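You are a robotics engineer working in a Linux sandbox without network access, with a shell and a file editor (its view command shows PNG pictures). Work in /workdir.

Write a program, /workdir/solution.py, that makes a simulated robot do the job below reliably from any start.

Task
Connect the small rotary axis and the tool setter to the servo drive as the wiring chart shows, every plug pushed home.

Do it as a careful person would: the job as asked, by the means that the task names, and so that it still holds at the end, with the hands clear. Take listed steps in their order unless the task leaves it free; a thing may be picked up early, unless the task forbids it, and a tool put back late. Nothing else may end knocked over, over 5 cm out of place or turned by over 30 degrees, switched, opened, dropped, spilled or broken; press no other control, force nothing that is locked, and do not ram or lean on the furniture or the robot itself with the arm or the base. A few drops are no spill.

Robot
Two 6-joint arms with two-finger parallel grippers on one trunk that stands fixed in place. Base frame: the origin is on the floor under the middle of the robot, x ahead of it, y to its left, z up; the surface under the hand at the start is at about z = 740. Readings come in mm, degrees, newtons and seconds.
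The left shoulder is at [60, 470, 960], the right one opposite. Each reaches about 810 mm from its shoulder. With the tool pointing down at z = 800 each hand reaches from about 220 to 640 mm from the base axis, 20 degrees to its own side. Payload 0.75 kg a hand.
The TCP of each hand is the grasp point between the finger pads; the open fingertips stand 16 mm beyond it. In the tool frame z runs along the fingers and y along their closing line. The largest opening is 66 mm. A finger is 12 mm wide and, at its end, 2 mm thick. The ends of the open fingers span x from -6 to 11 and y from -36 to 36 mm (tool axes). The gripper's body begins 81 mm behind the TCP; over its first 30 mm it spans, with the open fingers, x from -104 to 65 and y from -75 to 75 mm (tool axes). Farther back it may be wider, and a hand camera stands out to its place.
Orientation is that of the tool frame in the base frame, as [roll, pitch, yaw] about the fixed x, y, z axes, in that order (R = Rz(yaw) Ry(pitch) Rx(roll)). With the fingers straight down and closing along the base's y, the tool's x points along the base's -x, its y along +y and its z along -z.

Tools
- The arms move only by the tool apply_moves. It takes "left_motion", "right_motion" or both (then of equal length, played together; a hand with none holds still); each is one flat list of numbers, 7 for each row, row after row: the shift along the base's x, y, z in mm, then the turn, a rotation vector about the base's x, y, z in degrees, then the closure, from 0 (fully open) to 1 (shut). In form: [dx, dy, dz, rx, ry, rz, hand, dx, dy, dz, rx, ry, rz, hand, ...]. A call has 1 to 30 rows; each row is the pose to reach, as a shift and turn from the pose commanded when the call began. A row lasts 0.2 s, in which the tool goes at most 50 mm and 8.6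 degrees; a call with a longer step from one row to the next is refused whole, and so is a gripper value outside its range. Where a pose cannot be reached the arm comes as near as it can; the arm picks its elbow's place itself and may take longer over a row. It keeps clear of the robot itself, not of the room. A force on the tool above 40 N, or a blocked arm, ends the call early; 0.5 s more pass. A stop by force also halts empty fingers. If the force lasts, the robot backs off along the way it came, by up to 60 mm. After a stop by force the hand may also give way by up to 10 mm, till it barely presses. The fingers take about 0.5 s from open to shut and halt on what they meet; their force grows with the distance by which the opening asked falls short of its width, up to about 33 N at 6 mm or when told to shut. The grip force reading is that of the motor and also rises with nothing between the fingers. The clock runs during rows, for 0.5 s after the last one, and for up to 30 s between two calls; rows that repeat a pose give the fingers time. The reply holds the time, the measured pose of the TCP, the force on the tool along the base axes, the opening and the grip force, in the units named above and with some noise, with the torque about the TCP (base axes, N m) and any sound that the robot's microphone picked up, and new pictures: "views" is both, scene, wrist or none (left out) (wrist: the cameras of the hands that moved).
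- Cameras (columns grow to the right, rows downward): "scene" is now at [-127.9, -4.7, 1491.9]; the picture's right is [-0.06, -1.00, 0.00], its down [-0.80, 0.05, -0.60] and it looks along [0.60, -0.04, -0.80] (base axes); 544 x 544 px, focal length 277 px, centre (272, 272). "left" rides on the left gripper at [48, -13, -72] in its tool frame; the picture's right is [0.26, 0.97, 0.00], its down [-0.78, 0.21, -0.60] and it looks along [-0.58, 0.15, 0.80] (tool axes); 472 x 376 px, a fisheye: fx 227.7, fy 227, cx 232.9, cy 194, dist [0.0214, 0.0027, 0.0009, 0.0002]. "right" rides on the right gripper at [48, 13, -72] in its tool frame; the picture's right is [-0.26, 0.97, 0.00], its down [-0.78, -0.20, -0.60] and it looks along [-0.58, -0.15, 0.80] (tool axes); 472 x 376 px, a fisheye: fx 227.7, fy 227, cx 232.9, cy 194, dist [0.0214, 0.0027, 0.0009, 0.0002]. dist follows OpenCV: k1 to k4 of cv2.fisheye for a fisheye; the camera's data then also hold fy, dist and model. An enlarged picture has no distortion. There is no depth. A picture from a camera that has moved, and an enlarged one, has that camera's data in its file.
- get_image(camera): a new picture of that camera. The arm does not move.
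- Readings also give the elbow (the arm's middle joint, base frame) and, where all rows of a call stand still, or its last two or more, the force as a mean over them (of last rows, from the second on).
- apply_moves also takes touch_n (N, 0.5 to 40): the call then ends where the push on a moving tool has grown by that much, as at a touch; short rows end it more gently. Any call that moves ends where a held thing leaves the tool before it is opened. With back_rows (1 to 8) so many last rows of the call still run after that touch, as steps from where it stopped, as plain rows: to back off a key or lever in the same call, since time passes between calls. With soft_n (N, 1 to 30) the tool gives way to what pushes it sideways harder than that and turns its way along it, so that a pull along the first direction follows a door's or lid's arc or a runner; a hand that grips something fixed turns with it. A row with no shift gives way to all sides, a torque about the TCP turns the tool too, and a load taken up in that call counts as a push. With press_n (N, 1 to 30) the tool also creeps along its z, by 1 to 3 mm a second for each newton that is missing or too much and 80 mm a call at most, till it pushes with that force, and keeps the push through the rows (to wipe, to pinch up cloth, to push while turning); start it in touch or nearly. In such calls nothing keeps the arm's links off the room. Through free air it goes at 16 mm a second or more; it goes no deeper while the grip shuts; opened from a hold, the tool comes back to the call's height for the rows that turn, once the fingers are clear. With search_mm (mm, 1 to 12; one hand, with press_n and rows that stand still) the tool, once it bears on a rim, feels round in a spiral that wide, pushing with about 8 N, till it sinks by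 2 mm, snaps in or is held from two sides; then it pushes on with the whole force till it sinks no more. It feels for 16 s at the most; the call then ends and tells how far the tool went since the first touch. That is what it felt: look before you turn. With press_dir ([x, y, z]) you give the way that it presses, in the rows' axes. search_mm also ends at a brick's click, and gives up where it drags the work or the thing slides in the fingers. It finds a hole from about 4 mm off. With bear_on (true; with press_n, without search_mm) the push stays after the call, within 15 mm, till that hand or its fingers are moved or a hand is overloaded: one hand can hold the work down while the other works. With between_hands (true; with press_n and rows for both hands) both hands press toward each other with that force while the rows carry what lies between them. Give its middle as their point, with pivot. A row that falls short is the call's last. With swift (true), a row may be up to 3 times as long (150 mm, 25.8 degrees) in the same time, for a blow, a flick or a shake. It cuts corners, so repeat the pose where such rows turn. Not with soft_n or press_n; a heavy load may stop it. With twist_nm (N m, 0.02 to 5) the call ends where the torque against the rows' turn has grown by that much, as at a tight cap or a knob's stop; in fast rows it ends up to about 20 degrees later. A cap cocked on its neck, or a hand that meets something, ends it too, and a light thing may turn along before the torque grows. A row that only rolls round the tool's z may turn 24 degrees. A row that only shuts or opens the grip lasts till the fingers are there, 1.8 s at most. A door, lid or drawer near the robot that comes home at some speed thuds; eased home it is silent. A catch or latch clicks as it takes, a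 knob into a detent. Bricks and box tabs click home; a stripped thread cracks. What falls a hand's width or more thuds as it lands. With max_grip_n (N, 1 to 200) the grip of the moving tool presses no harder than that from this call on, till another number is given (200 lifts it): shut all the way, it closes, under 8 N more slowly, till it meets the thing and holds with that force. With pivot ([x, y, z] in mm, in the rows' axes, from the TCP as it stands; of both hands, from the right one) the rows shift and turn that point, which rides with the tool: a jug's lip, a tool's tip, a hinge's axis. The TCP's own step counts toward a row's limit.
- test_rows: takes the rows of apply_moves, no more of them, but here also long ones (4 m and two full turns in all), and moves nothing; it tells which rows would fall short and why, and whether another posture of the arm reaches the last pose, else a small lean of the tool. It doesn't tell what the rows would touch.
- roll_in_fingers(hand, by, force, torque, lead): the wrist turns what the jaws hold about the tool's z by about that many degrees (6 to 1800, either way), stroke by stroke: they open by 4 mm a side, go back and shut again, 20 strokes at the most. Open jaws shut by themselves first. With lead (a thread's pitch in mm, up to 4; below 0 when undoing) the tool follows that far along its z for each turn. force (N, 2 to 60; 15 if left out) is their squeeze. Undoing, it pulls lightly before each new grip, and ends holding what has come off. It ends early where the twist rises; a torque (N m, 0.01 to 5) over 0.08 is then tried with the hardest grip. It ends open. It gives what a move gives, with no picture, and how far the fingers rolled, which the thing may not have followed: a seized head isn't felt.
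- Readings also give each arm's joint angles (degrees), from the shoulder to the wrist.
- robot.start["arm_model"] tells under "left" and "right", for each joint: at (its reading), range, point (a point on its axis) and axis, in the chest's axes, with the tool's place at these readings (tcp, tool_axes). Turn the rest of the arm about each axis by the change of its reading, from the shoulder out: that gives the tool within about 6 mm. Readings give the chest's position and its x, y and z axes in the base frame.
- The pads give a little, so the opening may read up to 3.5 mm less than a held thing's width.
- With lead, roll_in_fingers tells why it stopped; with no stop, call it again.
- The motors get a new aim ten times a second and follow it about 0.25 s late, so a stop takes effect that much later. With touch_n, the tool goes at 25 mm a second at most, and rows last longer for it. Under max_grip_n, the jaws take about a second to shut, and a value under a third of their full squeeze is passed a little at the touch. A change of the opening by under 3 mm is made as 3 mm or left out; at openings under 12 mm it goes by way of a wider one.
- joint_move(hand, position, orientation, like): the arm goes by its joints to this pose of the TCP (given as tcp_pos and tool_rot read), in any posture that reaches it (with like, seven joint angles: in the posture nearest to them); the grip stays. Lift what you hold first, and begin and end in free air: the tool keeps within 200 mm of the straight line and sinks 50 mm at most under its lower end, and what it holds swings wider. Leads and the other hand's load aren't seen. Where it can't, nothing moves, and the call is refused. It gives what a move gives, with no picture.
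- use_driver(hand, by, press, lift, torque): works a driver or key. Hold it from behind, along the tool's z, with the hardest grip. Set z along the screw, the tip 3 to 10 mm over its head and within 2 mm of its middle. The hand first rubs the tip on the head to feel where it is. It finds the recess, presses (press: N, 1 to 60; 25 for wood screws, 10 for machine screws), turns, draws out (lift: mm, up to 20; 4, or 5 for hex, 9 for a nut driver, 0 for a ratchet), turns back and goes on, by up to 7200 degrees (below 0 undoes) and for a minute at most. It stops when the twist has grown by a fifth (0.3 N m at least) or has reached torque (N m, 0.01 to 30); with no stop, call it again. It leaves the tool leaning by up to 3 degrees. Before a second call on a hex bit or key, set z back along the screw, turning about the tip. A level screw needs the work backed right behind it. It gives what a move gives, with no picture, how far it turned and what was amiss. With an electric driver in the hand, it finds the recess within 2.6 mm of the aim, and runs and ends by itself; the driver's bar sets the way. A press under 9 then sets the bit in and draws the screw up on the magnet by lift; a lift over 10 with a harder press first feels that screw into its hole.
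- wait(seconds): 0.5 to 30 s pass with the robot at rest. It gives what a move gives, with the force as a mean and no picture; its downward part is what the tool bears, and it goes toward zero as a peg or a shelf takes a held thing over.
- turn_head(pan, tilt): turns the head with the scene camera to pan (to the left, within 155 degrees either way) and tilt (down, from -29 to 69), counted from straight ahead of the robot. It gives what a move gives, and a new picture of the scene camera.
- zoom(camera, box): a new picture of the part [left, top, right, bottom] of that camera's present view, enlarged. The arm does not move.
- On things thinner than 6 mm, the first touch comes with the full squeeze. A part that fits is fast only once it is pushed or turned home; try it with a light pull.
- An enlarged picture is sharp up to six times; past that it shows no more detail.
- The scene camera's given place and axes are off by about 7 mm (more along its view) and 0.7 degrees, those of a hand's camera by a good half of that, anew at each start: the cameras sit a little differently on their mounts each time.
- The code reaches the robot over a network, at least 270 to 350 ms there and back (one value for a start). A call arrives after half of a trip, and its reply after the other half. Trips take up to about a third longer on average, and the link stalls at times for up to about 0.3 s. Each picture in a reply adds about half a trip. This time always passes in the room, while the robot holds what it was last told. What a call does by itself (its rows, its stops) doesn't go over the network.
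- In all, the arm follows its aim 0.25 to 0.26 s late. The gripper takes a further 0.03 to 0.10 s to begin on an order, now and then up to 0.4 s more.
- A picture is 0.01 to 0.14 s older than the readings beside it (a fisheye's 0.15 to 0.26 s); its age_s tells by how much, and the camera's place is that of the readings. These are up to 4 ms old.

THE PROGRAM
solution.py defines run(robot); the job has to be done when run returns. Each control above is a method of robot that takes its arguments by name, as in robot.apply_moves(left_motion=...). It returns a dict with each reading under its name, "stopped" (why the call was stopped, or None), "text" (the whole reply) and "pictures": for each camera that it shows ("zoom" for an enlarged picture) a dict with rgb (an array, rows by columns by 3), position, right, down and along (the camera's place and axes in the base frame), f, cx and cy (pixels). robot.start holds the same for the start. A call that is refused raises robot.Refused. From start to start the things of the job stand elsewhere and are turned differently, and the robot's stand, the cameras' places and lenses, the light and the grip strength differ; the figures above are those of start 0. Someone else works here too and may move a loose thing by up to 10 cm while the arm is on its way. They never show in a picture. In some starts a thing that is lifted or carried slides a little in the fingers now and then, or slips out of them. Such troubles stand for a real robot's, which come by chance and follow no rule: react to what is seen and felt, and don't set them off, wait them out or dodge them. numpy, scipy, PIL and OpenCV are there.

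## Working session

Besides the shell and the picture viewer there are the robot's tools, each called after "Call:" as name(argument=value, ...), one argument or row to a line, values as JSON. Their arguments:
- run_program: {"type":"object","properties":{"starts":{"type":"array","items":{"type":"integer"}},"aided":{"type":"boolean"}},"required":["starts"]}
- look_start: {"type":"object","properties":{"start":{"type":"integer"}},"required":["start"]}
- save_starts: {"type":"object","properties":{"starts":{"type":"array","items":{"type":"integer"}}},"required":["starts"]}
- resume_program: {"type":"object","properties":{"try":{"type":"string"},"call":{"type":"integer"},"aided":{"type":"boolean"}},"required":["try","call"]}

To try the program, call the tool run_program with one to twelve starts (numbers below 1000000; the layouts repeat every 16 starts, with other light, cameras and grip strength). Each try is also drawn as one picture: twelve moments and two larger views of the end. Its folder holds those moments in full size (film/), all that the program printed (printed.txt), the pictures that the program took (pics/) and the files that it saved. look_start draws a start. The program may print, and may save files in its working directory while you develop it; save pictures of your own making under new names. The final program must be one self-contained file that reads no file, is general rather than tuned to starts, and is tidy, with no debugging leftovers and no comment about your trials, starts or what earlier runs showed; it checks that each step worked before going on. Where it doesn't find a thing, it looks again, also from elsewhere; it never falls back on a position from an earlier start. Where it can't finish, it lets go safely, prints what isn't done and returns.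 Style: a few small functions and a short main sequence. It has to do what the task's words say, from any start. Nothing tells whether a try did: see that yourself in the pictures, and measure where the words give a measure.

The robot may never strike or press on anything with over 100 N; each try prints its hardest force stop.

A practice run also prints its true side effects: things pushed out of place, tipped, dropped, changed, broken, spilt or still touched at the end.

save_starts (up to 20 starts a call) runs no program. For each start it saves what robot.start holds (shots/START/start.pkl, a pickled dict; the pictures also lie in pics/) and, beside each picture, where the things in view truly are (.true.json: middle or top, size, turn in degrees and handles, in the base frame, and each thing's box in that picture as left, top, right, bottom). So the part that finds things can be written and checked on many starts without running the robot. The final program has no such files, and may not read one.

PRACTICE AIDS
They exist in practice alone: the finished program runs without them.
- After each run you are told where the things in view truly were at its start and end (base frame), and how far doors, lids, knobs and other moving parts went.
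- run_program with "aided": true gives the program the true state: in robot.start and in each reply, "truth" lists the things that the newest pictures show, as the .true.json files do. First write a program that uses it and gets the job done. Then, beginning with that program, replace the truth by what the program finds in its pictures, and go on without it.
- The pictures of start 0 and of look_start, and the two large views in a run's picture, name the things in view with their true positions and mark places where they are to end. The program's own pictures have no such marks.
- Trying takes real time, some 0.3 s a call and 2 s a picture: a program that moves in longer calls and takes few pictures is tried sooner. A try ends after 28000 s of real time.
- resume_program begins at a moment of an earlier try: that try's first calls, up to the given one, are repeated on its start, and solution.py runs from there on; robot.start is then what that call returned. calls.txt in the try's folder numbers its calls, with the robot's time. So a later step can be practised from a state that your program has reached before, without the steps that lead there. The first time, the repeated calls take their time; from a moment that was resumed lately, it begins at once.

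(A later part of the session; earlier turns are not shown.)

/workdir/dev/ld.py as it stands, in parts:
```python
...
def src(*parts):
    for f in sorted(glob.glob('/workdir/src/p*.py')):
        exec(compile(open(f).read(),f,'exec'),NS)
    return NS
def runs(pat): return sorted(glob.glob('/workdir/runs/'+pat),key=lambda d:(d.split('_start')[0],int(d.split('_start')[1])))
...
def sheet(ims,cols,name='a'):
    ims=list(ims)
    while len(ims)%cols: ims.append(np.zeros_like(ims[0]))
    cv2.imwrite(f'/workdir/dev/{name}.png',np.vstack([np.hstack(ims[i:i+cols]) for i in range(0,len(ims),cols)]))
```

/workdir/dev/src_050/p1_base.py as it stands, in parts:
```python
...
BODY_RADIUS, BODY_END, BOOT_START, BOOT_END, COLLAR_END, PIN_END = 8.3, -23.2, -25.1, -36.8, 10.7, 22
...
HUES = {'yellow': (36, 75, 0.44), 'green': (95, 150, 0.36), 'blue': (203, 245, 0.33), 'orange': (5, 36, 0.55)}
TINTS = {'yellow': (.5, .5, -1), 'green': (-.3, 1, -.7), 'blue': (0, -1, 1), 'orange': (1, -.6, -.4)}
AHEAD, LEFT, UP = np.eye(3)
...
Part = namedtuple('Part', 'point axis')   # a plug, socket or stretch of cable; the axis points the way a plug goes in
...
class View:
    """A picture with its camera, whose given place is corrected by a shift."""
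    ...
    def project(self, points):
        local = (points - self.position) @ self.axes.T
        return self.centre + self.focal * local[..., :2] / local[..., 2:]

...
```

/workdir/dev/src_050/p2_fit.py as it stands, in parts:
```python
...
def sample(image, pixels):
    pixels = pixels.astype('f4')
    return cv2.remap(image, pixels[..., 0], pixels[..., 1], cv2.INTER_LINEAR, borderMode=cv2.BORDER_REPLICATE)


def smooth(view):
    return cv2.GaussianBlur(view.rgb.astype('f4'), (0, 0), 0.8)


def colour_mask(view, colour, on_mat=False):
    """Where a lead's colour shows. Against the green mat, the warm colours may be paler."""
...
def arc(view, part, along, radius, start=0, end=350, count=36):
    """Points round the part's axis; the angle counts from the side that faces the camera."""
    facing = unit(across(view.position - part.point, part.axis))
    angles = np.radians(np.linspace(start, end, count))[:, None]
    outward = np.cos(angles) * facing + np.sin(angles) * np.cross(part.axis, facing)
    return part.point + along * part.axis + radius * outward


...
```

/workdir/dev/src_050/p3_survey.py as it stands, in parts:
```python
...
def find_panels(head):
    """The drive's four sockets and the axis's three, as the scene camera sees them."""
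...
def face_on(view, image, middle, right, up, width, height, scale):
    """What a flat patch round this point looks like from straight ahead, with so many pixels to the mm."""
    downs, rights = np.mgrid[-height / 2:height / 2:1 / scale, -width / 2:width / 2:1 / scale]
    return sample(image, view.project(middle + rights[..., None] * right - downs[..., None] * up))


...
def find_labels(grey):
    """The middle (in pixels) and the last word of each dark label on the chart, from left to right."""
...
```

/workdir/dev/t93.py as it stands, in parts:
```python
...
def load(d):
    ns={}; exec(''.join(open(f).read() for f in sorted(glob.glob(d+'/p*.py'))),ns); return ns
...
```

View /workdir/runs/050_start211/film.png

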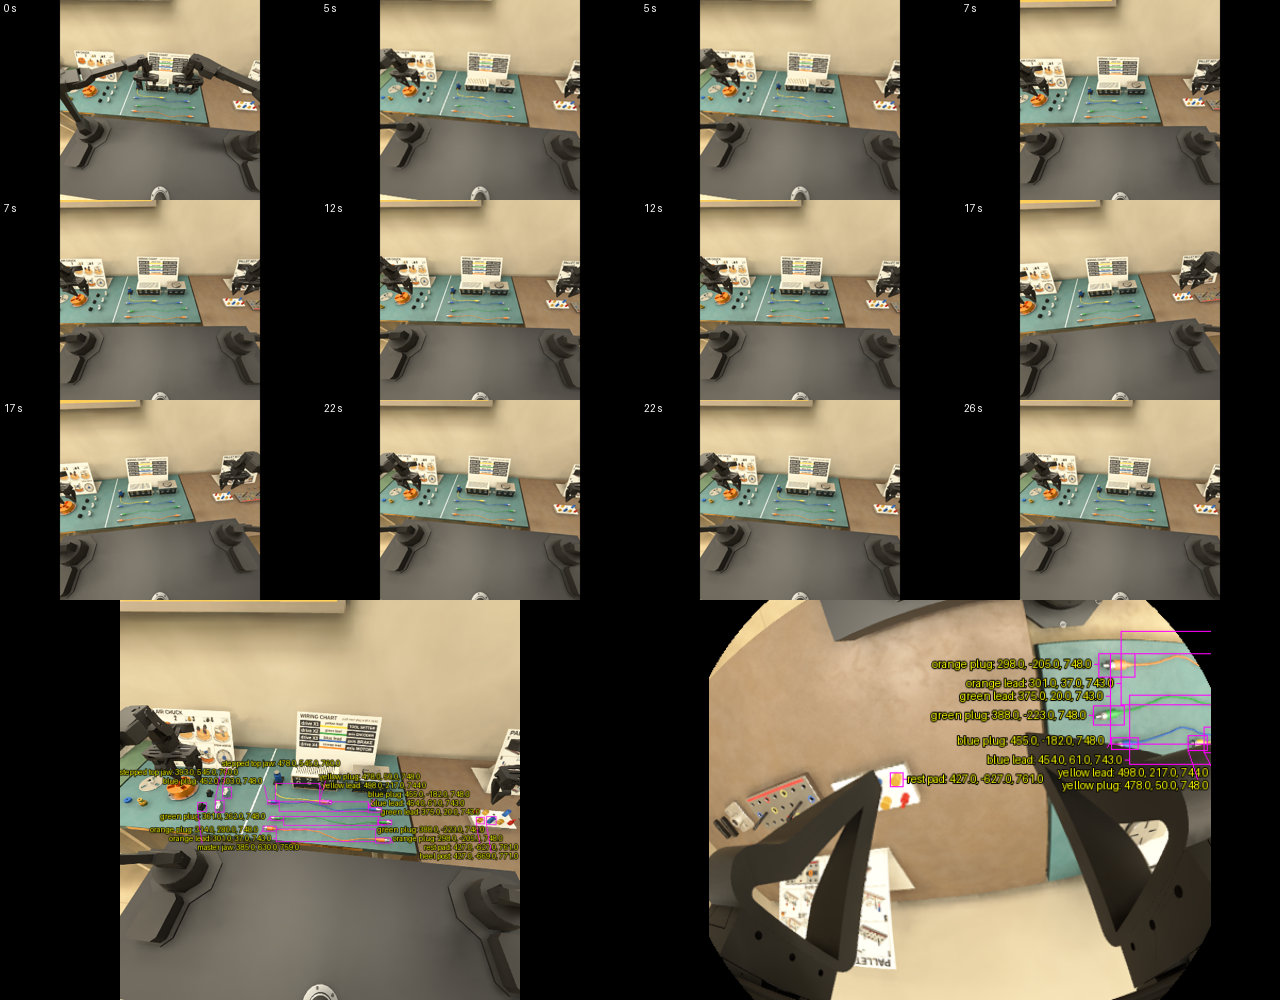

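View /workdir/runs/050_start211/pics/010_zoom.png

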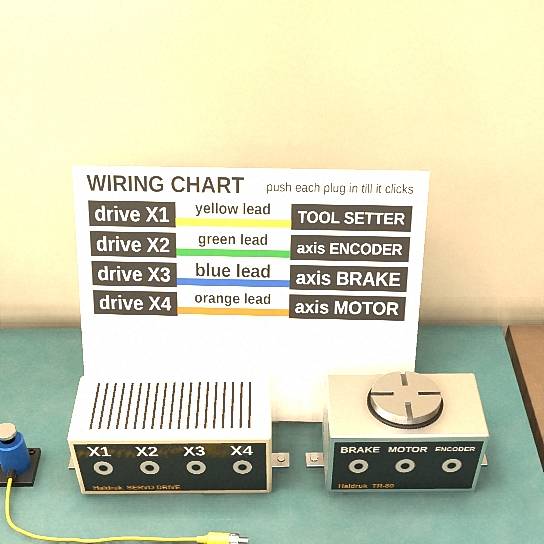

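```bash
cd /workdir && cat dev/t22.py | head -60; cat runs/050_start211/pics/010_zoom.json; grep -l read_chart dev/*.py
```

```text
import sys,time; sys.path.insert(0,'/workdir/dev')
from ld import *; globals().update(src())
from types import SimpleNamespace as SN
start=pickle.load(open('shots/0/start.pkl','rb'))
def world(d):
    link=Link(SN(start=start)); hands=[Hand(link,n) for n in ('left','right')]
    rows=[k[-1] for k in kept(d,'panel')]; cols=iter('yellow green blue orange blue orange green'.split())
    offs=[l for l in open(d+'/log.txt') if l.startswith('offset')]
    for h,l in zip(hands,offs): h.offset=np.array(l.split('[')[1].split(']')[0].split(),float)
    return hands,[Socket(p,unit(np.cross(row[0]-row[-1],UP)),h,next(cols)) for h,row in zip(hands,rows) for p in row]
if __name__=='__main__':
  for d in runs('02[56]*'):
    hands,S=world(d); s=S[3]
    print(d[-2:],s.point[:2],hands[0].offset,end='  ')
    for tilt in (13,20,28,35):
        c,roll=plan_insertion(s,S,tilt); g=Grasp(s.hand,-9,tilt,roll); p,a=g.pose(s.seat)
        print(f't{tilt}: {c:.1f} r{roll} arm {arm_strain(s.hand,p,a):.1f} reach {length(p-s.hand.offset-200*a[:,2]-s.hand.shoulder):.0f}',end=' | ')
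    print()
{"position": [-124.7, -0.0, 1495.9], "right": [-0.0008, -1.0, 0.0], "down": [-0.7653, 0.0006, -0.6436], "along": [0.6436, -0.0005, -0.7653], "f": 841.5, "cx": 267.3, "cy": 531.6, "age_s": 0.033}dev/final_041.py
dev/final_042.py
dev/final_049.py
dev/final_050.py
dev/final_before_wrap.py
dev/good_027.py
dev/t13.py
dev/t92.py
dev/t93.py
dev/t94.py
dev/t95.py
```

```bash
cd /workdir && cat dev/ld.py; cat dev/t95.py | head -60; cat > dev/t103.py <<'EOF'
import sys; sys.path.insert(0,'/workdir/dev')
from ld import *; globals().update(src())
import json
from PIL import Image
def pic(p):
    d=json.load(open(p+'.json')); d['rgb']=np.array(Image.open(p+'.png').convert('RGB')); return View(d)
for k in (10,17,24,31):
    v=pic(f'runs/050_start211/pics/{k:03d}_zoom')
    mid=np.array([550,-11,786.])+[200,0,130]
    flat=lambda im: face_on(v,im,mid,-LEFT,UP,660,300,2)
    L=find_labels(flat(smooth(v).max(2))); print(len(L))
    masks={c:flat(colour_mask(v,c)) for c in TINTS}
    cols=[sorted(c,key=itemgetter(1)) for c in (L[:4],L[4:])]
    F=flat(smooth(v)); 
    for (x0,y0,_),(x1,y1,_) in zip(*cols):
        line=np.s_[(y0+y1)//2-30:(y0+y1)//2+40,x0:x1]
        P=F[line].reshape(-1,3); ch=P.max(1)-P.min(1); m=np.median(P[ch>0.8*ch.max()],axis=0)
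        print({c:int(masks[c][line].sum()) for c in TINTS}, m, cv2.cvtColor(m[None,None],cv2.COLOR_RGB2HSV)[0,0])
EOF
python3 dev/t103.py
```

```text
import sys,glob,json,pickle,cv2,numpy as np,os
sys.path.insert(0,'/workdir')
NS={}
def src(*parts):
    for f in sorted(glob.glob('/workdir/src/p*.py')):
        exec(compile(open(f).read(),f,'exec'),NS)
    return NS
def runs(pat): return sorted(glob.glob('/workdir/runs/'+pat),key=lambda d:(d.split('_start')[0],int(d.split('_start')[1])))
def view(d,k,pos=None):
    f=sorted(glob.glob(d+'/pics/*_zoom.json'),key=lambda f:int(os.path.basename(f).split('_')[0]))[k-1]; p=json.load(open(f)); p['rgb']=cv2.imread(f[:-4]+'png')[:,:,::-1].copy()
    v=NS['View'](p,0)
    if pos is not None: v.position=np.array(pos)
    v.number=k
    return v
def kept(d,*names):
    for name,k,pos,*a in pickle.load(open(d+'/out.pkl','rb')):
        if not names or name in names: yield (name,view(d,k,pos),*a)
def draw(v,cs=(),size=400,text=''):
    k=size/len(v.rgb); im=cv2.resize((255*(v.rgb[:,:,::-1]/255)**0.8).astype('u1'),None,fx=k,fy=k,interpolation=cv2.INTER_AREA if k<1 else cv2.INTER_CUBIC)
    for c in cs:
        for q in (v.project(c) if np.shape(c)[-1]==3 else c): cv2.circle(im,tuple(((np.array(q)+.5)*k-.5).round().astype(int)),1,(0,0,255),-1)
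    cv2.putText(im,text,(4,16),0,0.55,(0,0,255),2); return im
def sheet(ims,cols,name='a'):
    ims=list(ims)
    while len(ims)%cols: ims.append(np.zeros_like(ims[0]))
    cv2.imwrite(f'/workdir/dev/{name}.png',np.vstack([np.hstack(ims[i:i+cols]) for i in range(0,len(ims),cols)]))
import sys,json,cv2,numpy as np,glob,os,pickle
from multiprocessing import Pool
cv2.setNumThreads(1)
exec(''.join(open(f).read() for f in sorted(glob.glob('/workdir/src/p*.py'))))
def pic(f):
    j=json.load(open(f)); j['rgb']=cv2.imread(f[:-4]+'png')[...,::-1].copy(); return j
def one(d):
    fs=iter(sorted(glob.glob(d+'/pics/*_zoom.json'),key=lambda f:int(os.path.basename(f).split('_')[0])))
    class H:
        def look(s,*a): return View(pic(next(fs)))
    h=H(); rows=find_panels(h); mid=np.vstack(rows).mean(0)+[200,0,130]
    chart=read_chart(h.look(),mid); words=[]
    for row in rows:
        v=h.look()
        while abs(v.position[2]-900)>60: v=h.look()
        words+=read_panel(v,row)[1]
    return d,words,[chart[c][k] for c,k in (('yellow',0),('green',0),('blue',0),('orange',0),('blue',1),('orange',1),('green',1),('yellow',1))]
ds=sorted(d for d in glob.glob('/workdir/runs/0[34]*_start*') if os.path.exists(d+'/pics/000_scene.png') and len(glob.glob(d+'/pics/*_zoom.json'))>30 and '030_start48' not in d and '033_start74' not in d)
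if not os.path.exists('dev/words.pkl'): pickle.dump(Pool(2).map(one,ds),open('dev/words.pkl','wb'))
R=pickle.load(open('dev/words.pkl','rb'))
for s in (0.01,0.6,0.8,1.0,1.3):
    def f(w):
        w=cv2.GaussianBlur(w.reshape(12,48),(0,0),s).ravel(); return unit(w-w.mean())
    lo,fa,mg=[],[],[]
    for d,a,b in R:
        M=np.array([f(w) for w in a])@np.array([f(w) for w in b]).T
        dg=np.diag(M).copy(); np.fill_diagonal(M,-1)
        lo.append(dg.min()); fa.append(M[4:].max()); mg.append([(dg-M.max(1))[:4].min(),(dg-M.max(1))[4:].min()])
    print(s,np.sort(lo)[:5]*100,'false',np.sort(fa)[-4:]*100,'margins',np.sort(mg,0)[:3].T*100)
8
{'yellow': 5284, 'green': 0, 'blue': 0, 'orange': 0} [253.7 253.7 111.3] [ 60.    0.6 253.7]
{'yellow': 0, 'green': 4172, 'blue': 0, 'orange': 0} [116.6 223.3 108.4] [115.7   0.5 223.3]
{'yellow': 0, 'green': 0, 'blue': 5145, 'orange': 0} [107.7 151.8 231.8] [218.7   0.5 231.8]
{'yellow': 3838, 'green': 0, 'blue': 0, 'orange': 2339} [251.7 195.3  87.8] [ 39.4   0.7 251.7]
8
{'yellow': 5274, 'green': 0, 'blue': 0, 'orange': 0} [253.9 253.9 111.8] [ 60.    0.6 253.9]
{'yellow': 0, 'green': 4183, 'blue': 0, 'orange': 0} [116.4 223.2 108.2] [115.7   0.5 223.2]
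{'yellow': 0, 'green': 0, 'blue': 5097, 'orange': 0} [107.9 152.  231.8] [218.6   0.5 231.8]
{'yellow': 3841, 'green': 0, 'blue': 0, 'orange': 2266} [251.8 195.8  88.6] [ 39.4   0.6 251.8]
8
{'yellow': 5248, 'green': 0, 'blue': 0, 'orange': 0} [253.7 253.6 111.4] [ 60.    0.6 253.7]
{'yellow': 0, 'green': 4115, 'blue': 0, 'orange': 0} [116.6 223.3 108.6] [115.8   0.5 223.3]
{'yellow': 0, 'green': 0, 'blue': 5139, 'orange': 0} [108.1 152.1 232. ] [218.7   0.5 232. ]
{'yellow': 3838, 'green': 0, 'blue': 0, 'orange': 2305} [251.8 196.1  88.6] [ 39.5   0.6 251.8]
8
{'yellow': 5286, 'green': 0, 'blue': 0, 'orange': 0} [253.8 253.8 111.5] [ 60.    0.6 253.8]
{'yellow': 0, 'green': 4047, 'blue': 0, 'orange': 0} [116.6 222.9 108.6] [115.8   0.5 222.9]
{'yellow': 0, 'green': 0, 'blue': 4988, 'orange': 0} [107.9 152.1 231.5] [218.5   0.5 231.5]
{'yellow': 3978, 'green': 0, 'blue': 0, 'orange': 2255} [251.7 196.3  89. ] [ 39.6   0.6 251.7]
```

```bash
cd /workdir && cat > dev/t104.py <<'EOF'
import sys; sys.path.insert(0,'/workdir/dev')
from ld import *; globals().update(src())
def pic(p):
    d=json.load(open(p+'.json')); d['rgb']=cv2.imread(p+'.png')[...,::-1].copy(); return View(d)
COL={'yellow':(0,255,255),'green':(0,255,0),'blue':(255,0,0),'orange':(0,0,255)}
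ims=[]
for k in (6,7,8):
    v=pic(f'runs/050_start211/pics/{k:03d}_zoom'); ims.append(cv2.resize(v.rgb[...,::-1],(480,480)))
for k in (6,7,8):
    v=pic(f'runs/050_start211/pics/{k:03d}_zoom'); o=np.zeros_like(v.rgb)
    for c in HUES: o[colour_mask(v,c,True)>0]|=np.array(COL[c],'u1')
    ims.append(cv2.resize(o,(480,480)))
sheet(ims,3)
EOF
python3 dev/t104.py; cat > dev/t105.py <<'EOF'
import sys; sys.path.insert(0,'/workdir/dev')
from ld import *; globals().update(src())
from multiprocessing import Pool
cv2.setNumThreads(1)
def pic(f):
    j=json.load(open(f)); j['rgb']=cv2.imread(f[:-4]+'png')[...,::-1].copy(); return j
def one(d):
  try:
    fs=iter(sorted(glob.glob(d+'/pics/*_zoom.json'),key=lambda f:int(os.path.basename(f).split('_')[0])))
    class H:
        def look(s,*a): return View(pic(next(fs)))
    h=H(); rows=find_panels(h); mid=np.vstack(rows).mean(0)+[200,0,130]; v=h.look()
    flat=lambda im: face_on(v,im,mid,-LEFT,UP,660,300,2)
    L=find_labels(flat(smooth(v).max(2)))
    cols=[sorted(c,key=itemgetter(1)) for c in (L[:4],L[4:])]
    F=flat(smooth(v)); hs=[]
    for (x0,y0,_),(x1,y1,_) in zip(*cols):
        P=F[(y0+y1)//2-30:(y0+y1)//2+40,x0:x1].reshape(-1,3); ch=P.max(1)-P.min(1); m=np.median(P[ch>0.8*ch.max()],axis=0)
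        hs.append(cv2.cvtColor(m[None,None],cv2.COLOR_RGB2HSV)[0,0])
    G=F.max(2); dark=np.median([np.percentile(G[y-15:y+15,x-80:x+80],20) for x,y,_ in L]); paper=np.percentile(G,90)
    return d[14:],len(L),np.array(hs),dark/paper
  except Exception as e: return d[14:],-1,repr(e),0
if __name__=='__main__':
    seen={}
    for d in runs('0[2-9]*_start*'):
        if os.path.exists(d+'/pics/000_scene.png') and len(glob.glob(d+'/pics/*_zoom.json'))>20: seen[d.split('_start')[1]]=d
    R=Pool(2).map(one,list(seen.values()))
    pickle.dump(R,open('dev/t105.pkl','wb'))
    print(len(R),[(r[0],r[1],r[2]) for r in R if r[1]!=8])
    R=[r for r in R if r[1]==8]; H=np.array([r[2] for r in R])
    for k,c in enumerate(HUES):
        o=np.argsort(H[:,k,0]); print(c,'hue',H[o[:5],k,0],np.median(H[:,k,0]),H[o[-8:],k,0],[R[i][0] for i in o[-8:]],'sat min',np.sort(H[:,k,1])[:3]*100)
    print('dark/paper',np.sort([r[3] for r in R])[-8:]*100)
EOF
time python3 dev/t105.py
```

```text
143 []
yellow hue [42.2 43.1 43.7 44.1 44.3] 48.71914 [56.3 56.5 56.6 56.9 58.2 58.7 60.  69.2] ['050_start201', '033_start75', '033_start73', '047_start194', '031_start58', '039_start139', '050_start211', '050_start204'] sat min [56.  57.9 58.3]
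green hue [ 29.8 107.9 110.2 111.3 113.5] 122.56851 [129.8 130.1 130.2 130.5 131.1 132.6 133.8 136.9] ['048_start192', '027_start32', '042_start177', '031_start56', '039_start77', '026_start38', '026_start43', '050_start204'] sat min [27.6 47.9 49. ]
blue hue [217.  217.2 217.5 217.5 217.6] 219.26245 [220.8 220.9 221.  221.  221.1 221.1 221.2 221.3] ['036_start81', '047_start193', '036_start87', '047_start195', '041_start168', '041_start169', '041_start163', '026_start44'] sat min [49.2 52.2 52.2]
orange hue [23.4 23.8 24.2 24.4 24.6] 26.990166 [30.1 30.3 30.4 31.2 31.3 31.4 35.6 39.4] ['033_start75', '047_start185', '033_start73', '047_start194', '031_start58', '039_start139', '050_start204', '050_start211'] sat min [62.6 65.1 66.5]
dark/paper [39.  39.6 40.2 40.3 40.6 41.1 41.1 43. ]
real	0m30.580s
user	0m57.154s
sys	0m2.360s
```

View /workdir/dev/a.png

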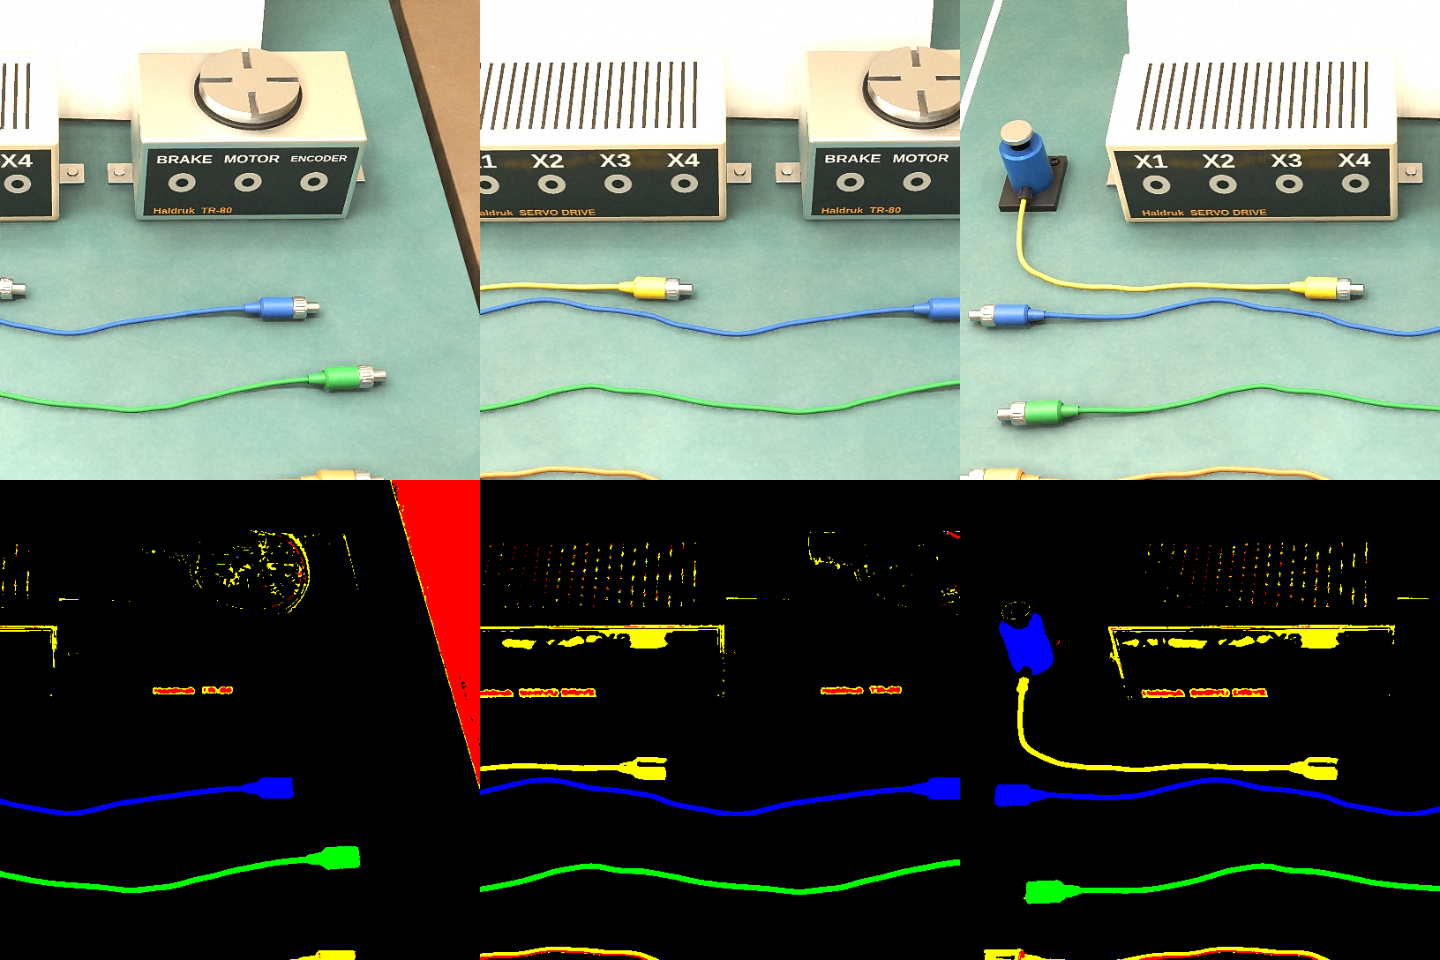

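```bash
cd /workdir && grep -n "keep(" src/*.py | cut -c1-220; python3 - <<'EOF'
import cv2,numpy as np
ims=[]
for s in (211,204,201):
    row=[cv2.resize(cv2.imread(f'runs/050_start{s}/pics/000_{c}.png'),(440,350)) for c in ('scene','left','right')]
    ims.append(np.hstack(row))
cv2.imwrite('dev/a.png',np.vstack(ims))
EOF
ls shots | wc -l; ls shots | sort -n | tr '\n' ' '; cat shots/0/pics/*left*.true.json | head -c 900
```

```text
src/p1_base.py:20:def keep(name, view, *a): KEPT.append((name, view.number, view.position, *[tuple(x) if isinstance(x, tuple) else x for x in a]))  #DBG
src/p2_fit.py:153:    plug, share = (found, best) if found else (plug, share); log('  fit_plug', f'#{view.number}', colour, plug.point, np.degrees(np.arctan2(plug.axis[1], plug.axis[0])), np.degrees(np.arcsin(plug.axis[2
src/p2_fit.py:189:    log('  fit_ring', f'#{view.number}', ring.point, np.degrees(ring.axis[1:]), 'share', share); keep('ring', view, guess, within, ring, share)  #DBG
src/p2_fit.py:221:    log('  fingertips', hand.name, fit.x, abs(fit.fun).max()); keep('cal', view, hand.position, hand.axes, hand.gap, corners)  #DBG
src/p3_survey.py:118:    keep('panel', view, row)  #DBG
src/p5_act.py:98:    log('  cable', f'#{view.number}', *((cable.point, yaw_of(cable.axis)) if cable else ())); keep('cable', view, cable or guess)  #DBG
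src/p5_act.py:290:    for view in views: keep('table', view)  #DBG
src/p5_act.py:302:            keep('table', views[-1])  #DBG
16
0 1 2 3 4 5 6 7 8 9 10 11 12 13 14 15 {"time_s": 0.0, "things": [{"name": "orange lead", "centre": [417.0, -2.0, 744.0], "corners": [[367.0, 206.0, 748.0], [473.0, -206.0, 748.0], [473.0, -206.0, 748.0], [367.0, 206.0, 748.0]], "top_z": 748.0, "box": [65, 104, 292, 140]}, {"name": "orange plug", "centre": [360.0, 233.0, 748.0], "size": [17.0, 17.0, 57.0], "yaw": 15.0, "tilt": 90, "foot_top_z": [738.0, 759.0], "box": [291, 123, 324, 135]}, {"name": "orange plug", "centre": [477.0, -235.0, 748.0], "size": [17.0, 17.0, 57.0], "yaw": 8.0, "tilt": 90, "foot_top_z": [738.0, 759.0], "box": [44, 120, 69, 136]}, {"name": "green lead", "centre": [337.0, -83.0, 743.0], "corners": [[325.0, 130.0, 748.0], [350.0, -297.0, 748.0], [350.0, -297.0, 748.0], [325.0, 130.0, 748.0]], "top_z": 748.0, "box": [22, 25, 259, 118]}, {"name": "green plug", "centre": [323.0, 159.0, 748.0], "size": [17.0, 17.0, 57.0], "yaw": 3.0, "tilt": 90, "foot_top_z"
```

View /workdir/dev/a.png

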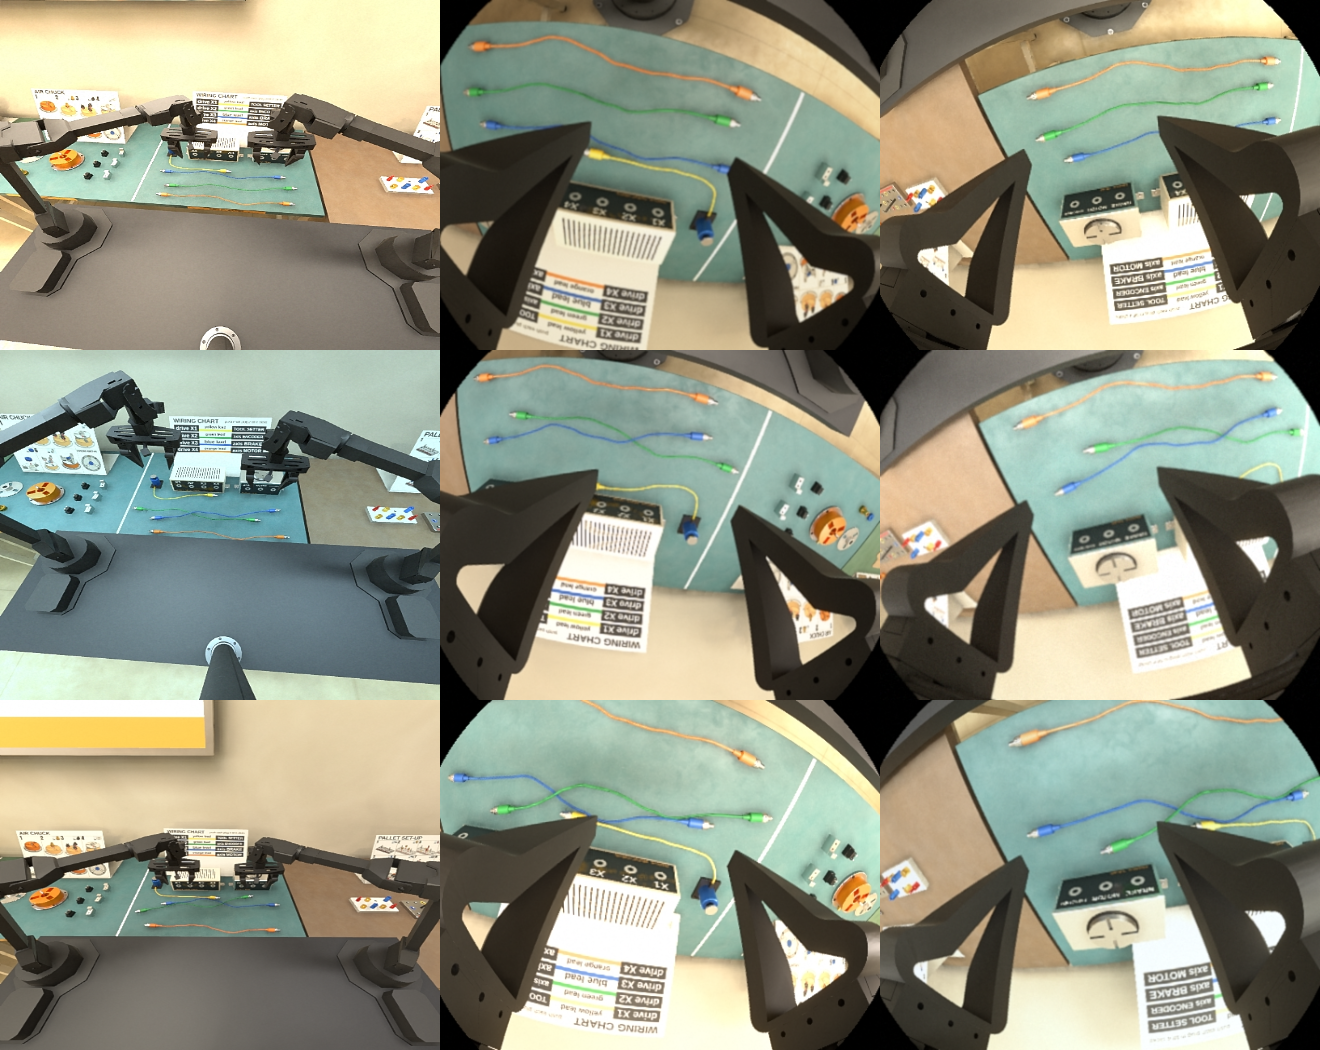

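Call:
save_starts(
  starts=[1000,1001,1002,1003,1004,1005,1006,1007,1008,1009,1010,1011,1012,1013,1014,1015,1016,1017,1018,1019],
)

```text
shots/1000: start.pkl, pics/000_scene.true.json, pics/000_right.true.json, pics/000_left.true.json
shots/1001: start.pkl, pics/000_scene.true.json, pics/000_right.true.json, pics/000_left.true.json
shots/1002: start.pkl, pics/000_scene.true.json, pics/000_right.true.json, pics/000_left.true.json
shots/1003: start.pkl, pics/000_scene.true.json, pics/000_right.true.json, pics/000_left.true.json
shots/1004: start.pkl, pics/000_scene.true.json, pics/000_right.true.json, pics/000_left.true.json
shots/1005: start.pkl, pics/000_scene.true.json, pics/000_right.true.json, pics/000_left.true.json
shots/1006: start.pkl, pics/000_scene.true.json, pics/000_right.true.json, pics/000_left.true.json
shots/1007: start.pkl, pics/000_scene.true.json, pics/000_right.true.json, pics/000_left.true.json
shots/1008: start.pkl, pics/000_scene.true.json, pics/000_right.true.json, pics/000_left.true.json
shots/1009: start.pkl, pics/000_scene.true.json, pics/000_right.true.json, pics/000_left.true.json
shots/1010: start.pkl, pics/000_scene.true.json, pics/000_right.true.json, pics/000_left.true.json
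shots/1011: start.pkl, pics/000_scene.true.json, pics/000_right.true.json, pics/000_left.true.json
shots/1012: start.pkl, pics/000_scene.true.json, pics/000_right.true.json, pics/000_left.true.json
shots/1013: start.pkl, pics/000_scene.true.json, pics/000_right.true.json, pics/000_left.true.json
shots/1014: start.pkl, pics/000_scene.true.json, pics/000_right.true.json, pics/000_left.true.json
shots/1015: start.pkl, pics/000_scene.true.json, pics/000_right.true.json, pics/000_left.true.json
shots/1016: start.pkl, pics/000_scene.true.json, pics/000_right.true.json, pics/000_left.true.json
shots/1017: start.pkl, pics/000_scene.true.json, pics/000_right.true.json, pics/000_left.true.json
shots/1018: start.pkl, pics/000_scene.true.json, pics/000_right.true.json, pics/000_left.true.json
shots/1019: start.pkl, pics/000_scene.true.json, pics/000_right.true.json, pics/000_left.true.json
```

```bash
cd /workdir; ls shots/1000 shots/1000/pics; sed -n 153p src/p2_fit.py; df -h . | tail -1
```

```text
shots/1000:
pics
start.pkl

shots/1000/pics:
000_left.json
000_left.png
000_left.true.json
000_right.json
000_right.png
000_right.true.json
000_scene.json
000_scene.png
000_scene.true.json
    plug, share = (found, best) if found else (plug, share); log('  fit_plug', f'#{view.number}', colour, plug.point, np.degrees(np.arctan2(plug.axis[1], plug.axis[0])), np.degrees(np.arcsin(plug.axis[2])), 'score', score, 'share', share, '' if found else 'NONE'); keep('plug', view, colour, guess, within, plug, share)  #DBG
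/dev/vda        252G   13G   69G  16% /
```

```bash
cd /workdir && cat > dev/t106.py <<'EOF'
import sys,json,glob,os,cv2,numpy as np,pickle
np.set_printoptions(precision=0,suppress=True,linewidth=200)
def proj(j,P):
    A=np.array([j['right'],j['down'],j['along']]); L=(np.atleast_2d(P)-j['position'])@A.T
    if 'dist' in j:
        r=np.hypot(L[:,0],L[:,1]); t=np.arctan2(r,L[:,2]); td=t*(1+sum(k*t**(2*i+2) for i,k in enumerate(j['dist'])))
        return np.c_[j['cx']+j['f']*td*L[:,0]/r,j['cy']+j['fy']*td*L[:,1]/r]
    return np.c_[j['cx']+j['f']*L[:,0]/L[:,2],j['cy']+j['f']*L[:,1]/L[:,2]]
D={}
for d in glob.glob('runs/*_start*'):
    s=d.split('_start')[1]
    if s.isdigit() and os.path.exists(d+'/pics/000_left.json') and json.load(open(d+'/pics/000_scene.json')).get('f',0)<400 and len(glob.glob(d+'/pics/00[1-3]_*'))==0: D[int(s)]=d
for d in glob.glob('shots/*'): D[int(d[6:])]=d
R={}
for s,d in sorted(D.items()):
    T={}
    for c in ('scene','left','right'):
        for t in json.load(open(f'shots/{s%16}/pics/000_{c}.true.json'))['things']: T[t['name'],tuple(t['centre'])]=t
    for c in ('scene','left','right'):
        j=json.load(open(f'{d}/pics/000_{c}.json')); im=cv2.imread(f'{d}/pics/000_{c}.png')[...,::-1].astype('f4')
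        hsv=cv2.cvtColor(im,cv2.COLOR_RGB2HSV)
        g=np.mgrid[280:450:5,-150:250:5].reshape(2,-1).T; px=proj(j,np.c_[g,np.full(len(g),740)]).round().astype(int)
        px=px[(px>=0).all(1)&(px[:,0]<im.shape[1])&(px[:,1]<im.shape[0])]; P=im[px[:,1],px[:,0]]; H=hsv[px[:,1],px[:,0]]
        ok=(H[:,0]>100)&(H[:,0]<215)&(H[:,1]>0.08)&(H[:,2]>70)
        r={'mat':np.median(P[ok],axis=0) if ok.sum()>30 else np.full(3,np.nan)}
        for col in ('yellow','orange'):
            pts=[]
            for (n,ce),t in T.items():
                if n==col+' plug':
                    u,v=proj(j,np.array(ce))[0].round().astype(int); w=7 if c=='scene' else 14
                    if w<u<im.shape[1]-w and w<v<im.shape[0]-w:
                        p=im[v-w:v+w,u-w:u+w].reshape(-1,3); k=p[:,0]-p[:,2]
                        if (k>70).sum()>6: pts.append(p[k>0.7*k.max()])
            r[col]=np.median(np.vstack(pts),axis=0) if pts else np.full(3,np.nan)
        R[s,c]=r
pickle.dump(R,open('dev/t106.pkl','wb'))
hsv=lambda m: cv2.cvtColor(np.float32(m)[None,None],cv2.COLOR_RGB2HSV)[0,0]*[1,100,1]
for c in ('scene','left','right'):
    K=[k for k in R if k[1]==c]; print('==',c,len(K))
    for name in ('mat','orange','yellow'):
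        K2=[k for k in K if not np.isnan(R[k][name][0])]; H=np.array([hsv(R[k][name]) for k in K2])
        for i,q in enumerate('hsv'):
            if name!='mat' and q=='s': continue
            o=np.argsort(H[:,i]); print(name,q,len(K2),' '.join(f'{K2[m][0]}:{H[m,i]:.0f}' for m in o[:4]),'|',round(np.median(H[:,i])),'|',' '.join(f'{K2[m][0]}:{H[m,i]:.0f}' for m in o[-6:]))
EOF
python3 dev/t106.py
```

```text
== scene 139
mat h 139 44:114 162:134 53:142 4:142 | 163 | 10:178 166:178 127:180 66:180 56:181 202:182
mat s 139 44:13 87:15 4:16 1015:17 | 22 | 1002:28 45:28 124:29 1000:29 84:29 202:29
mat v 139 200:86 187:87 11:88 1005:92 | 124 | 7:151 148:155 56:157 21:158 19:162 211:191
orange h 139 205:22 13:22 10:22 200:22 | 26 | 19:30 49:30 85:30 116:30 1017:31 211:34
orange v 139 187:177 11:179 200:186 170:198 | 229 | 87:247 103:248 194:248 19:248 112:250 44:251
yellow h 138 97:43 5:43 1019:43 140:43 | 48 | 194:54 160:55 116:56 192:57 19:58 56:59
yellow v 138 11:148 75:172 1003:181 47:186 | 234 | 152:255 4:255 56:255 14:255 49:255 44:255
== left 139
mat h 139 48:120 162:127 157:129 195:131 | 164 | 202:182 17:182 10:182 1012:184 174:185 192:187
mat s 139 195:12 48:12 210:12 1018:13 | 20 | 192:26 90:26 62:27 1008:27 45:28 202:29
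mat v 139 205:116 162:118 90:119 84:120 | 156 | 8:195 21:196 52:203 1011:211 44:219 101:227
orange h 136 183:24 205:25 84:25 162:25 | 29 | 1013:35 1014:36 168:36 1011:37 101:37 44:41
orange v 136 1014:165 54:196 1008:200 98:202 | 246 | 16:254 39:254 73:254 180:255 92:255 184:255
yellow h 127 183:43 157:43 162:45 47:46 | 52 | 8:59 1010:59 54:59 1013:60 1008:63 192:63
yellow v 127 92:170 15:196 0:203 58:204 | 244 | 1005:255 1011:255 1010:255 1013:255 1015:255 1017:255
== right 139
mat h 139 51:112 70:114 49:124 61:124 | 160 | 192:180 66:180 56:183 7:185 10:186 175:187
mat s 139 49:10 51:11 61:11 202:12 | 18 | 90:24 68:25 7:27 10:27 92:27 175:32
mat v 139 1013:112 58:114 208:117 79:127 | 165 | 210:203 22:205 103:207 51:208 7:228 1006:234
orange h 128 58:24 1016:24 1013:25 208:26 | 30 | 56:34 21:35 94:36 174:37 1006:37 183:37
orange v 128 2:203 127:208 1013:212 10:213 | 248 | 17:254 140:254 196:254 74:254 183:255 1017:255
yellow h 80 202:45 70:46 1014:46 1001:47 | 54 | 189:59 210:59 1000:59 103:59 183:60 7:64
yellow v 80 19:158 13:162 202:181 174:190 | 248 | 45:255 48:255 49:255 210:255 1015:255 1017:255
```

```bash
cd /workdir && cat > dev/t107.py <<'EOF'
import sys; sys.path.insert(0,'/workdir/dev')
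from ld import *; globals().update(src())
from multiprocessing import Pool
cv2.setNumThreads(1)
def one(d):
    out=[]; fs=sorted(glob.glob(d+'/pics/*_zoom.json'),key=lambda f:int(os.path.basename(f).split('_')[0]))
    for name,k,pos,*a in pickle.load(open(d+'/out.pkl','rb')):
        if name!='plug' or a[0] not in('yellow','orange') or a[4]<0.5: continue
        col,guess,within,plug,share=a; plug=Part(*plug); f=fs[k-1]
        p=json.load(open(f)); p['rgb']=cv2.imread(f[:-4]+'png')[:,:,::-1].copy(); v=View(p); v.position=np.array(pos)
        back=np.array([arc(v,plug,al,BODY_RADIUS,-65,65) for al in np.arange(BODY_END+1,0)]); px=v.project(back)
        hsv=cv2.cvtColor(sample(smooth(v),px),cv2.COLOR_RGB2HSV).reshape(-1,3)
        own=sample(colour_mask(v,col).astype('f4'),px).mean(); oth=sample(colour_mask(v,'yellow' if col=='orange' else 'orange').astype('f4'),px).mean()
        hand='left' if pos[1]>(yl:=0) and col=='yellow' else None
        out.append((d[14:],k,col,p['position'][1],plug.point[2],*np.percentile(hsv[:,0],[10,50,90]),np.median(hsv[:,1]),np.median(hsv[:,2]),own,oth))
    return out
if __name__=='__main__':
    seen={}
    for d in runs('0[34]*_start*'):
        if os.path.exists(d+'/out.pkl') and len(glob.glob(d+'/pics/*_zoom.json'))>100 and '046' not in d and '049' not in d: seen[d.split('_start')[1]]=d
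    R=sum(Pool(2).map(one,list(seen.values())),[]); pickle.dump(R,open('dev/t107.pkl','wb')); print(len(seen),len(R))
EOF
time python3 dev/t107.py && python3 - <<'EOF'
import pickle,numpy as np,collections
np.set_printoptions(precision=0,suppress=True,linewidth=200)
R=pickle.load(open('/workdir/dev/t107.pkl','rb'))
for col in ('orange','yellow'):
    A=np.array([r[3:] for r in R if r[2]==col]); print(col,len(A),'median hue pct',np.percentile(A[:,3],[0,1,10,50,90,99,100]),'own',np.percentile(A[:,7]*100,[0,0.1,1,5,50]),'other',np.percentile(A[:,8]*100,[50,90,99,100]))
    G=collections.defaultdict(list)
    for r in R:
        if r[2]==col: G[r[0]].append(r[3:])
    for d in sorted(G,key=lambda d:np.min(np.array(G[d])[:,7]))[:8]:
        A=np.array(G[d]); w=A[A[:,7].argmin()]; print('  ',d,len(A),'hue range',np.percentile(A[:,3],[0,50,100]),'worst z',round(w[1]),'hue',w[2:5],'s',round(w[5],2),'v',round(w[6]),'own',round(w[7],2),'other',round(w[8],2))
EOF
```

```text
92 4690
orange 3176 median hue pct [18. 21. 22. 23. 25. 27. 32.] own [62. 70. 85. 92. 98.] other [0. 0. 0. 8.]
   038_start112 26 hue range [20. 21. 25.] worst z 748 hue [ 21.  23. 231.] s 0.73 v 186 own 0.62 other 0.0
   048_start82 41 hue range [21. 23. 27.] worst z 832 hue [19. 21. 25.] s 0.61 v 130 own 0.62 other 0.0
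   047_start107 39 hue range [22. 22. 27.] worst z 747 hue [ 24.  26. 111.] s 0.81 v 180 own 0.69 other 0.07
   039_start64 40 hue range [23. 24. 27.] worst z 741 hue [22. 23. 25.] s 0.66 v 147 own 0.71 other 0.0
   033_start66 48 hue range [22. 23. 26.] worst z 834 hue [19. 22. 25.] s 0.64 v 128 own 0.73 other 0.0
   048_start121 31 hue range [21. 23. 25.] worst z 842 hue [19. 21. 39.] s 0.66 v 121 own 0.77 other 0.0
   033_start71 36 hue range [21. 23. 27.] worst z 820 hue [18. 21. 24.] s 0.65 v 129 own 0.78 other 0.0
   039_start131 42 hue range [21. 23. 25.] worst z 828 hue [18. 21. 24.] s 0.7 v 128 own 0.79 other 0.0
yellow 1514 median hue pct [39. 39. 42. 44. 47. 50. 51.] own [ 87.  91.  93.  97. 100.] other [ 0.  1.  8. 36.]
   030_start48 31 hue range [39. 40. 43.] worst z 741 hue [42. 43. 44.] s 0.88 v 247 own 0.87 other 0.36
   048_start121 33 hue range [43. 43. 47.] worst z 753 hue [44. 45. 47.] s 0.78 v 169 own 0.9 other 0.0
   037_start86 22 hue range [44. 44. 47.] worst z 782 hue [43. 44. 46.] s 0.82 v 71 own 0.92 other 0.0
   047_start195 14 hue range [39. 40. 42.] worst z 787 hue [37. 39. 40.] s 0.85 v 87 own 0.94 other 0.04
   047_start196 14 hue range [43. 44. 48.] worst z 792 hue [42. 43. 45.] s 0.78 v 139 own 0.95 other 0.0
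   048_start82 14 hue range [44. 44. 47.] worst z 787 hue [42. 44. 46.] s 0.85 v 105 own 0.96 other 0.0
   040_start157 14 hue range [39. 40. 43.] worst z 790 hue [37. 39. 41.] s 0.89 v 108 own 0.96 other 0.03
   039_start131 20 hue range [44. 45. 51.] worst z 743 hue [45. 46. 47.] s 0.77 v 152 own 0.97 other 0.0
real	0m49.424s
user	1m4.167s
sys	0m19.045s
```

Call:
save_starts(
  starts=[1020,1021,1022,1023,1024,1025,1026,1027,1028,1029,1030,1031,1032,1033,1034,1035,1036,1037,1038,1039],
)

```text
shots/1020: start.pkl, pics/000_scene.true.json, pics/000_right.true.json, pics/000_left.true.json
shots/1021: start.pkl, pics/000_scene.true.json, pics/000_right.true.json, pics/000_left.true.json
shots/1022: start.pkl, pics/000_scene.true.json, pics/000_right.true.json, pics/000_left.true.json
shots/1023: start.pkl, pics/000_scene.true.json, pics/000_right.true.json, pics/000_left.true.json
shots/1024: start.pkl, pics/000_scene.true.json, pics/000_right.true.json, pics/000_left.true.json
shots/1025: start.pkl, pics/000_scene.true.json, pics/000_right.true.json, pics/000_left.true.json
shots/1026: start.pkl, pics/000_scene.true.json, pics/000_right.true.json, pics/000_left.true.json
shots/1027: start.pkl, pics/000_scene.true.json, pics/000_right.true.json, pics/000_left.true.json
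shots/1028: start.pkl, pics/000_scene.true.json, pics/000_right.true.json, pics/000_left.true.json
shots/1029: start.pkl, pics/000_scene.true.json, pics/000_right.true.json, pics/000_left.true.json
shots/1030: start.pkl, pics/000_scene.true.json, pics/000_right.true.json, pics/000_left.true.json
shots/1031: start.pkl, pics/000_scene.true.json, pics/000_right.true.json, pics/000_left.true.json
shots/1032: start.pkl, pics/000_scene.true.json, pics/000_right.true.json, pics/000_left.true.json
shots/1033: start.pkl, pics/000_scene.true.json, pics/000_right.true.json, pics/000_left.true.json
shots/1034: start.pkl, pics/000_scene.true.json, pics/000_right.true.json, pics/000_left.true.json
shots/1035: start.pkl, pics/000_scene.true.json, pics/000_right.true.json, pics/000_left.true.json
shots/1036: start.pkl, pics/000_scene.true.json, pics/000_right.true.json, pics/000_left.true.json
shots/1037: start.pkl, pics/000_scene.true.json, pics/000_right.true.json, pics/000_left.true.json
shots/1038: start.pkl, pics/000_scene.true.json, pics/000_right.true.json, pics/000_left.true.json
shots/1039: start.pkl, pics/000_scene.true.json, pics/000_right.true.json, pics/000_left.true.json
```

Call:
save_starts(
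  starts=[1040,1041,1042,1043,1044,1045,1046,1047,1048,1049,1050,1051,1052,1053,1054,1055,1056,1057,1058,1059],
)

```text
shots/1040: start.pkl, pics/000_scene.true.json, pics/000_right.true.json, pics/000_left.true.json
shots/1041: start.pkl, pics/000_scene.true.json, pics/000_right.true.json, pics/000_left.true.json
shots/1042: start.pkl, pics/000_scene.true.json, pics/000_right.true.json, pics/000_left.true.json
shots/1043: start.pkl, pics/000_scene.true.json, pics/000_right.true.json, pics/000_left.true.json
shots/1044: start.pkl, pics/000_scene.true.json, pics/000_right.true.json, pics/000_left.true.json
shots/1045: start.pkl, pics/000_scene.true.json, pics/000_right.true.json, pics/000_left.true.json
shots/1046: start.pkl, pics/000_scene.true.json, pics/000_right.true.json, pics/000_left.true.json
shots/1047: start.pkl, pics/000_scene.true.json, pics/000_right.true.json, pics/000_left.true.json
shots/1048: start.pkl, pics/000_scene.true.json, pics/000_right.true.json, pics/000_left.true.json
shots/1049: start.pkl, pics/000_scene.true.json, pics/000_right.true.json, pics/000_left.true.json
shots/1050: start.pkl, pics/000_scene.true.json, pics/000_right.true.json, pics/000_left.true.json
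shots/1051: start.pkl, pics/000_scene.true.json, pics/000_right.true.json, pics/000_left.true.json
shots/1052: start.pkl, pics/000_scene.true.json, pics/000_right.true.json, pics/000_left.true.json
shots/1053: start.pkl, pics/000_scene.true.json, pics/000_right.true.json, pics/000_left.true.json
shots/1054: start.pkl, pics/000_scene.true.json, pics/000_right.true.json, pics/000_left.true.json
shots/1055: start.pkl, pics/000_scene.true.json, pics/000_right.true.json, pics/000_left.true.json
shots/1056: start.pkl, pics/000_scene.true.json, pics/000_right.true.json, pics/000_left.true.json
shots/1057: start.pkl, pics/000_scene.true.json, pics/000_right.true.json, pics/000_left.true.json
shots/1058: start.pkl, pics/000_scene.true.json, pics/000_right.true.json, pics/000_left.true.json
shots/1059: start.pkl, pics/000_scene.true.json, pics/000_right.true.json, pics/000_left.true.json
```

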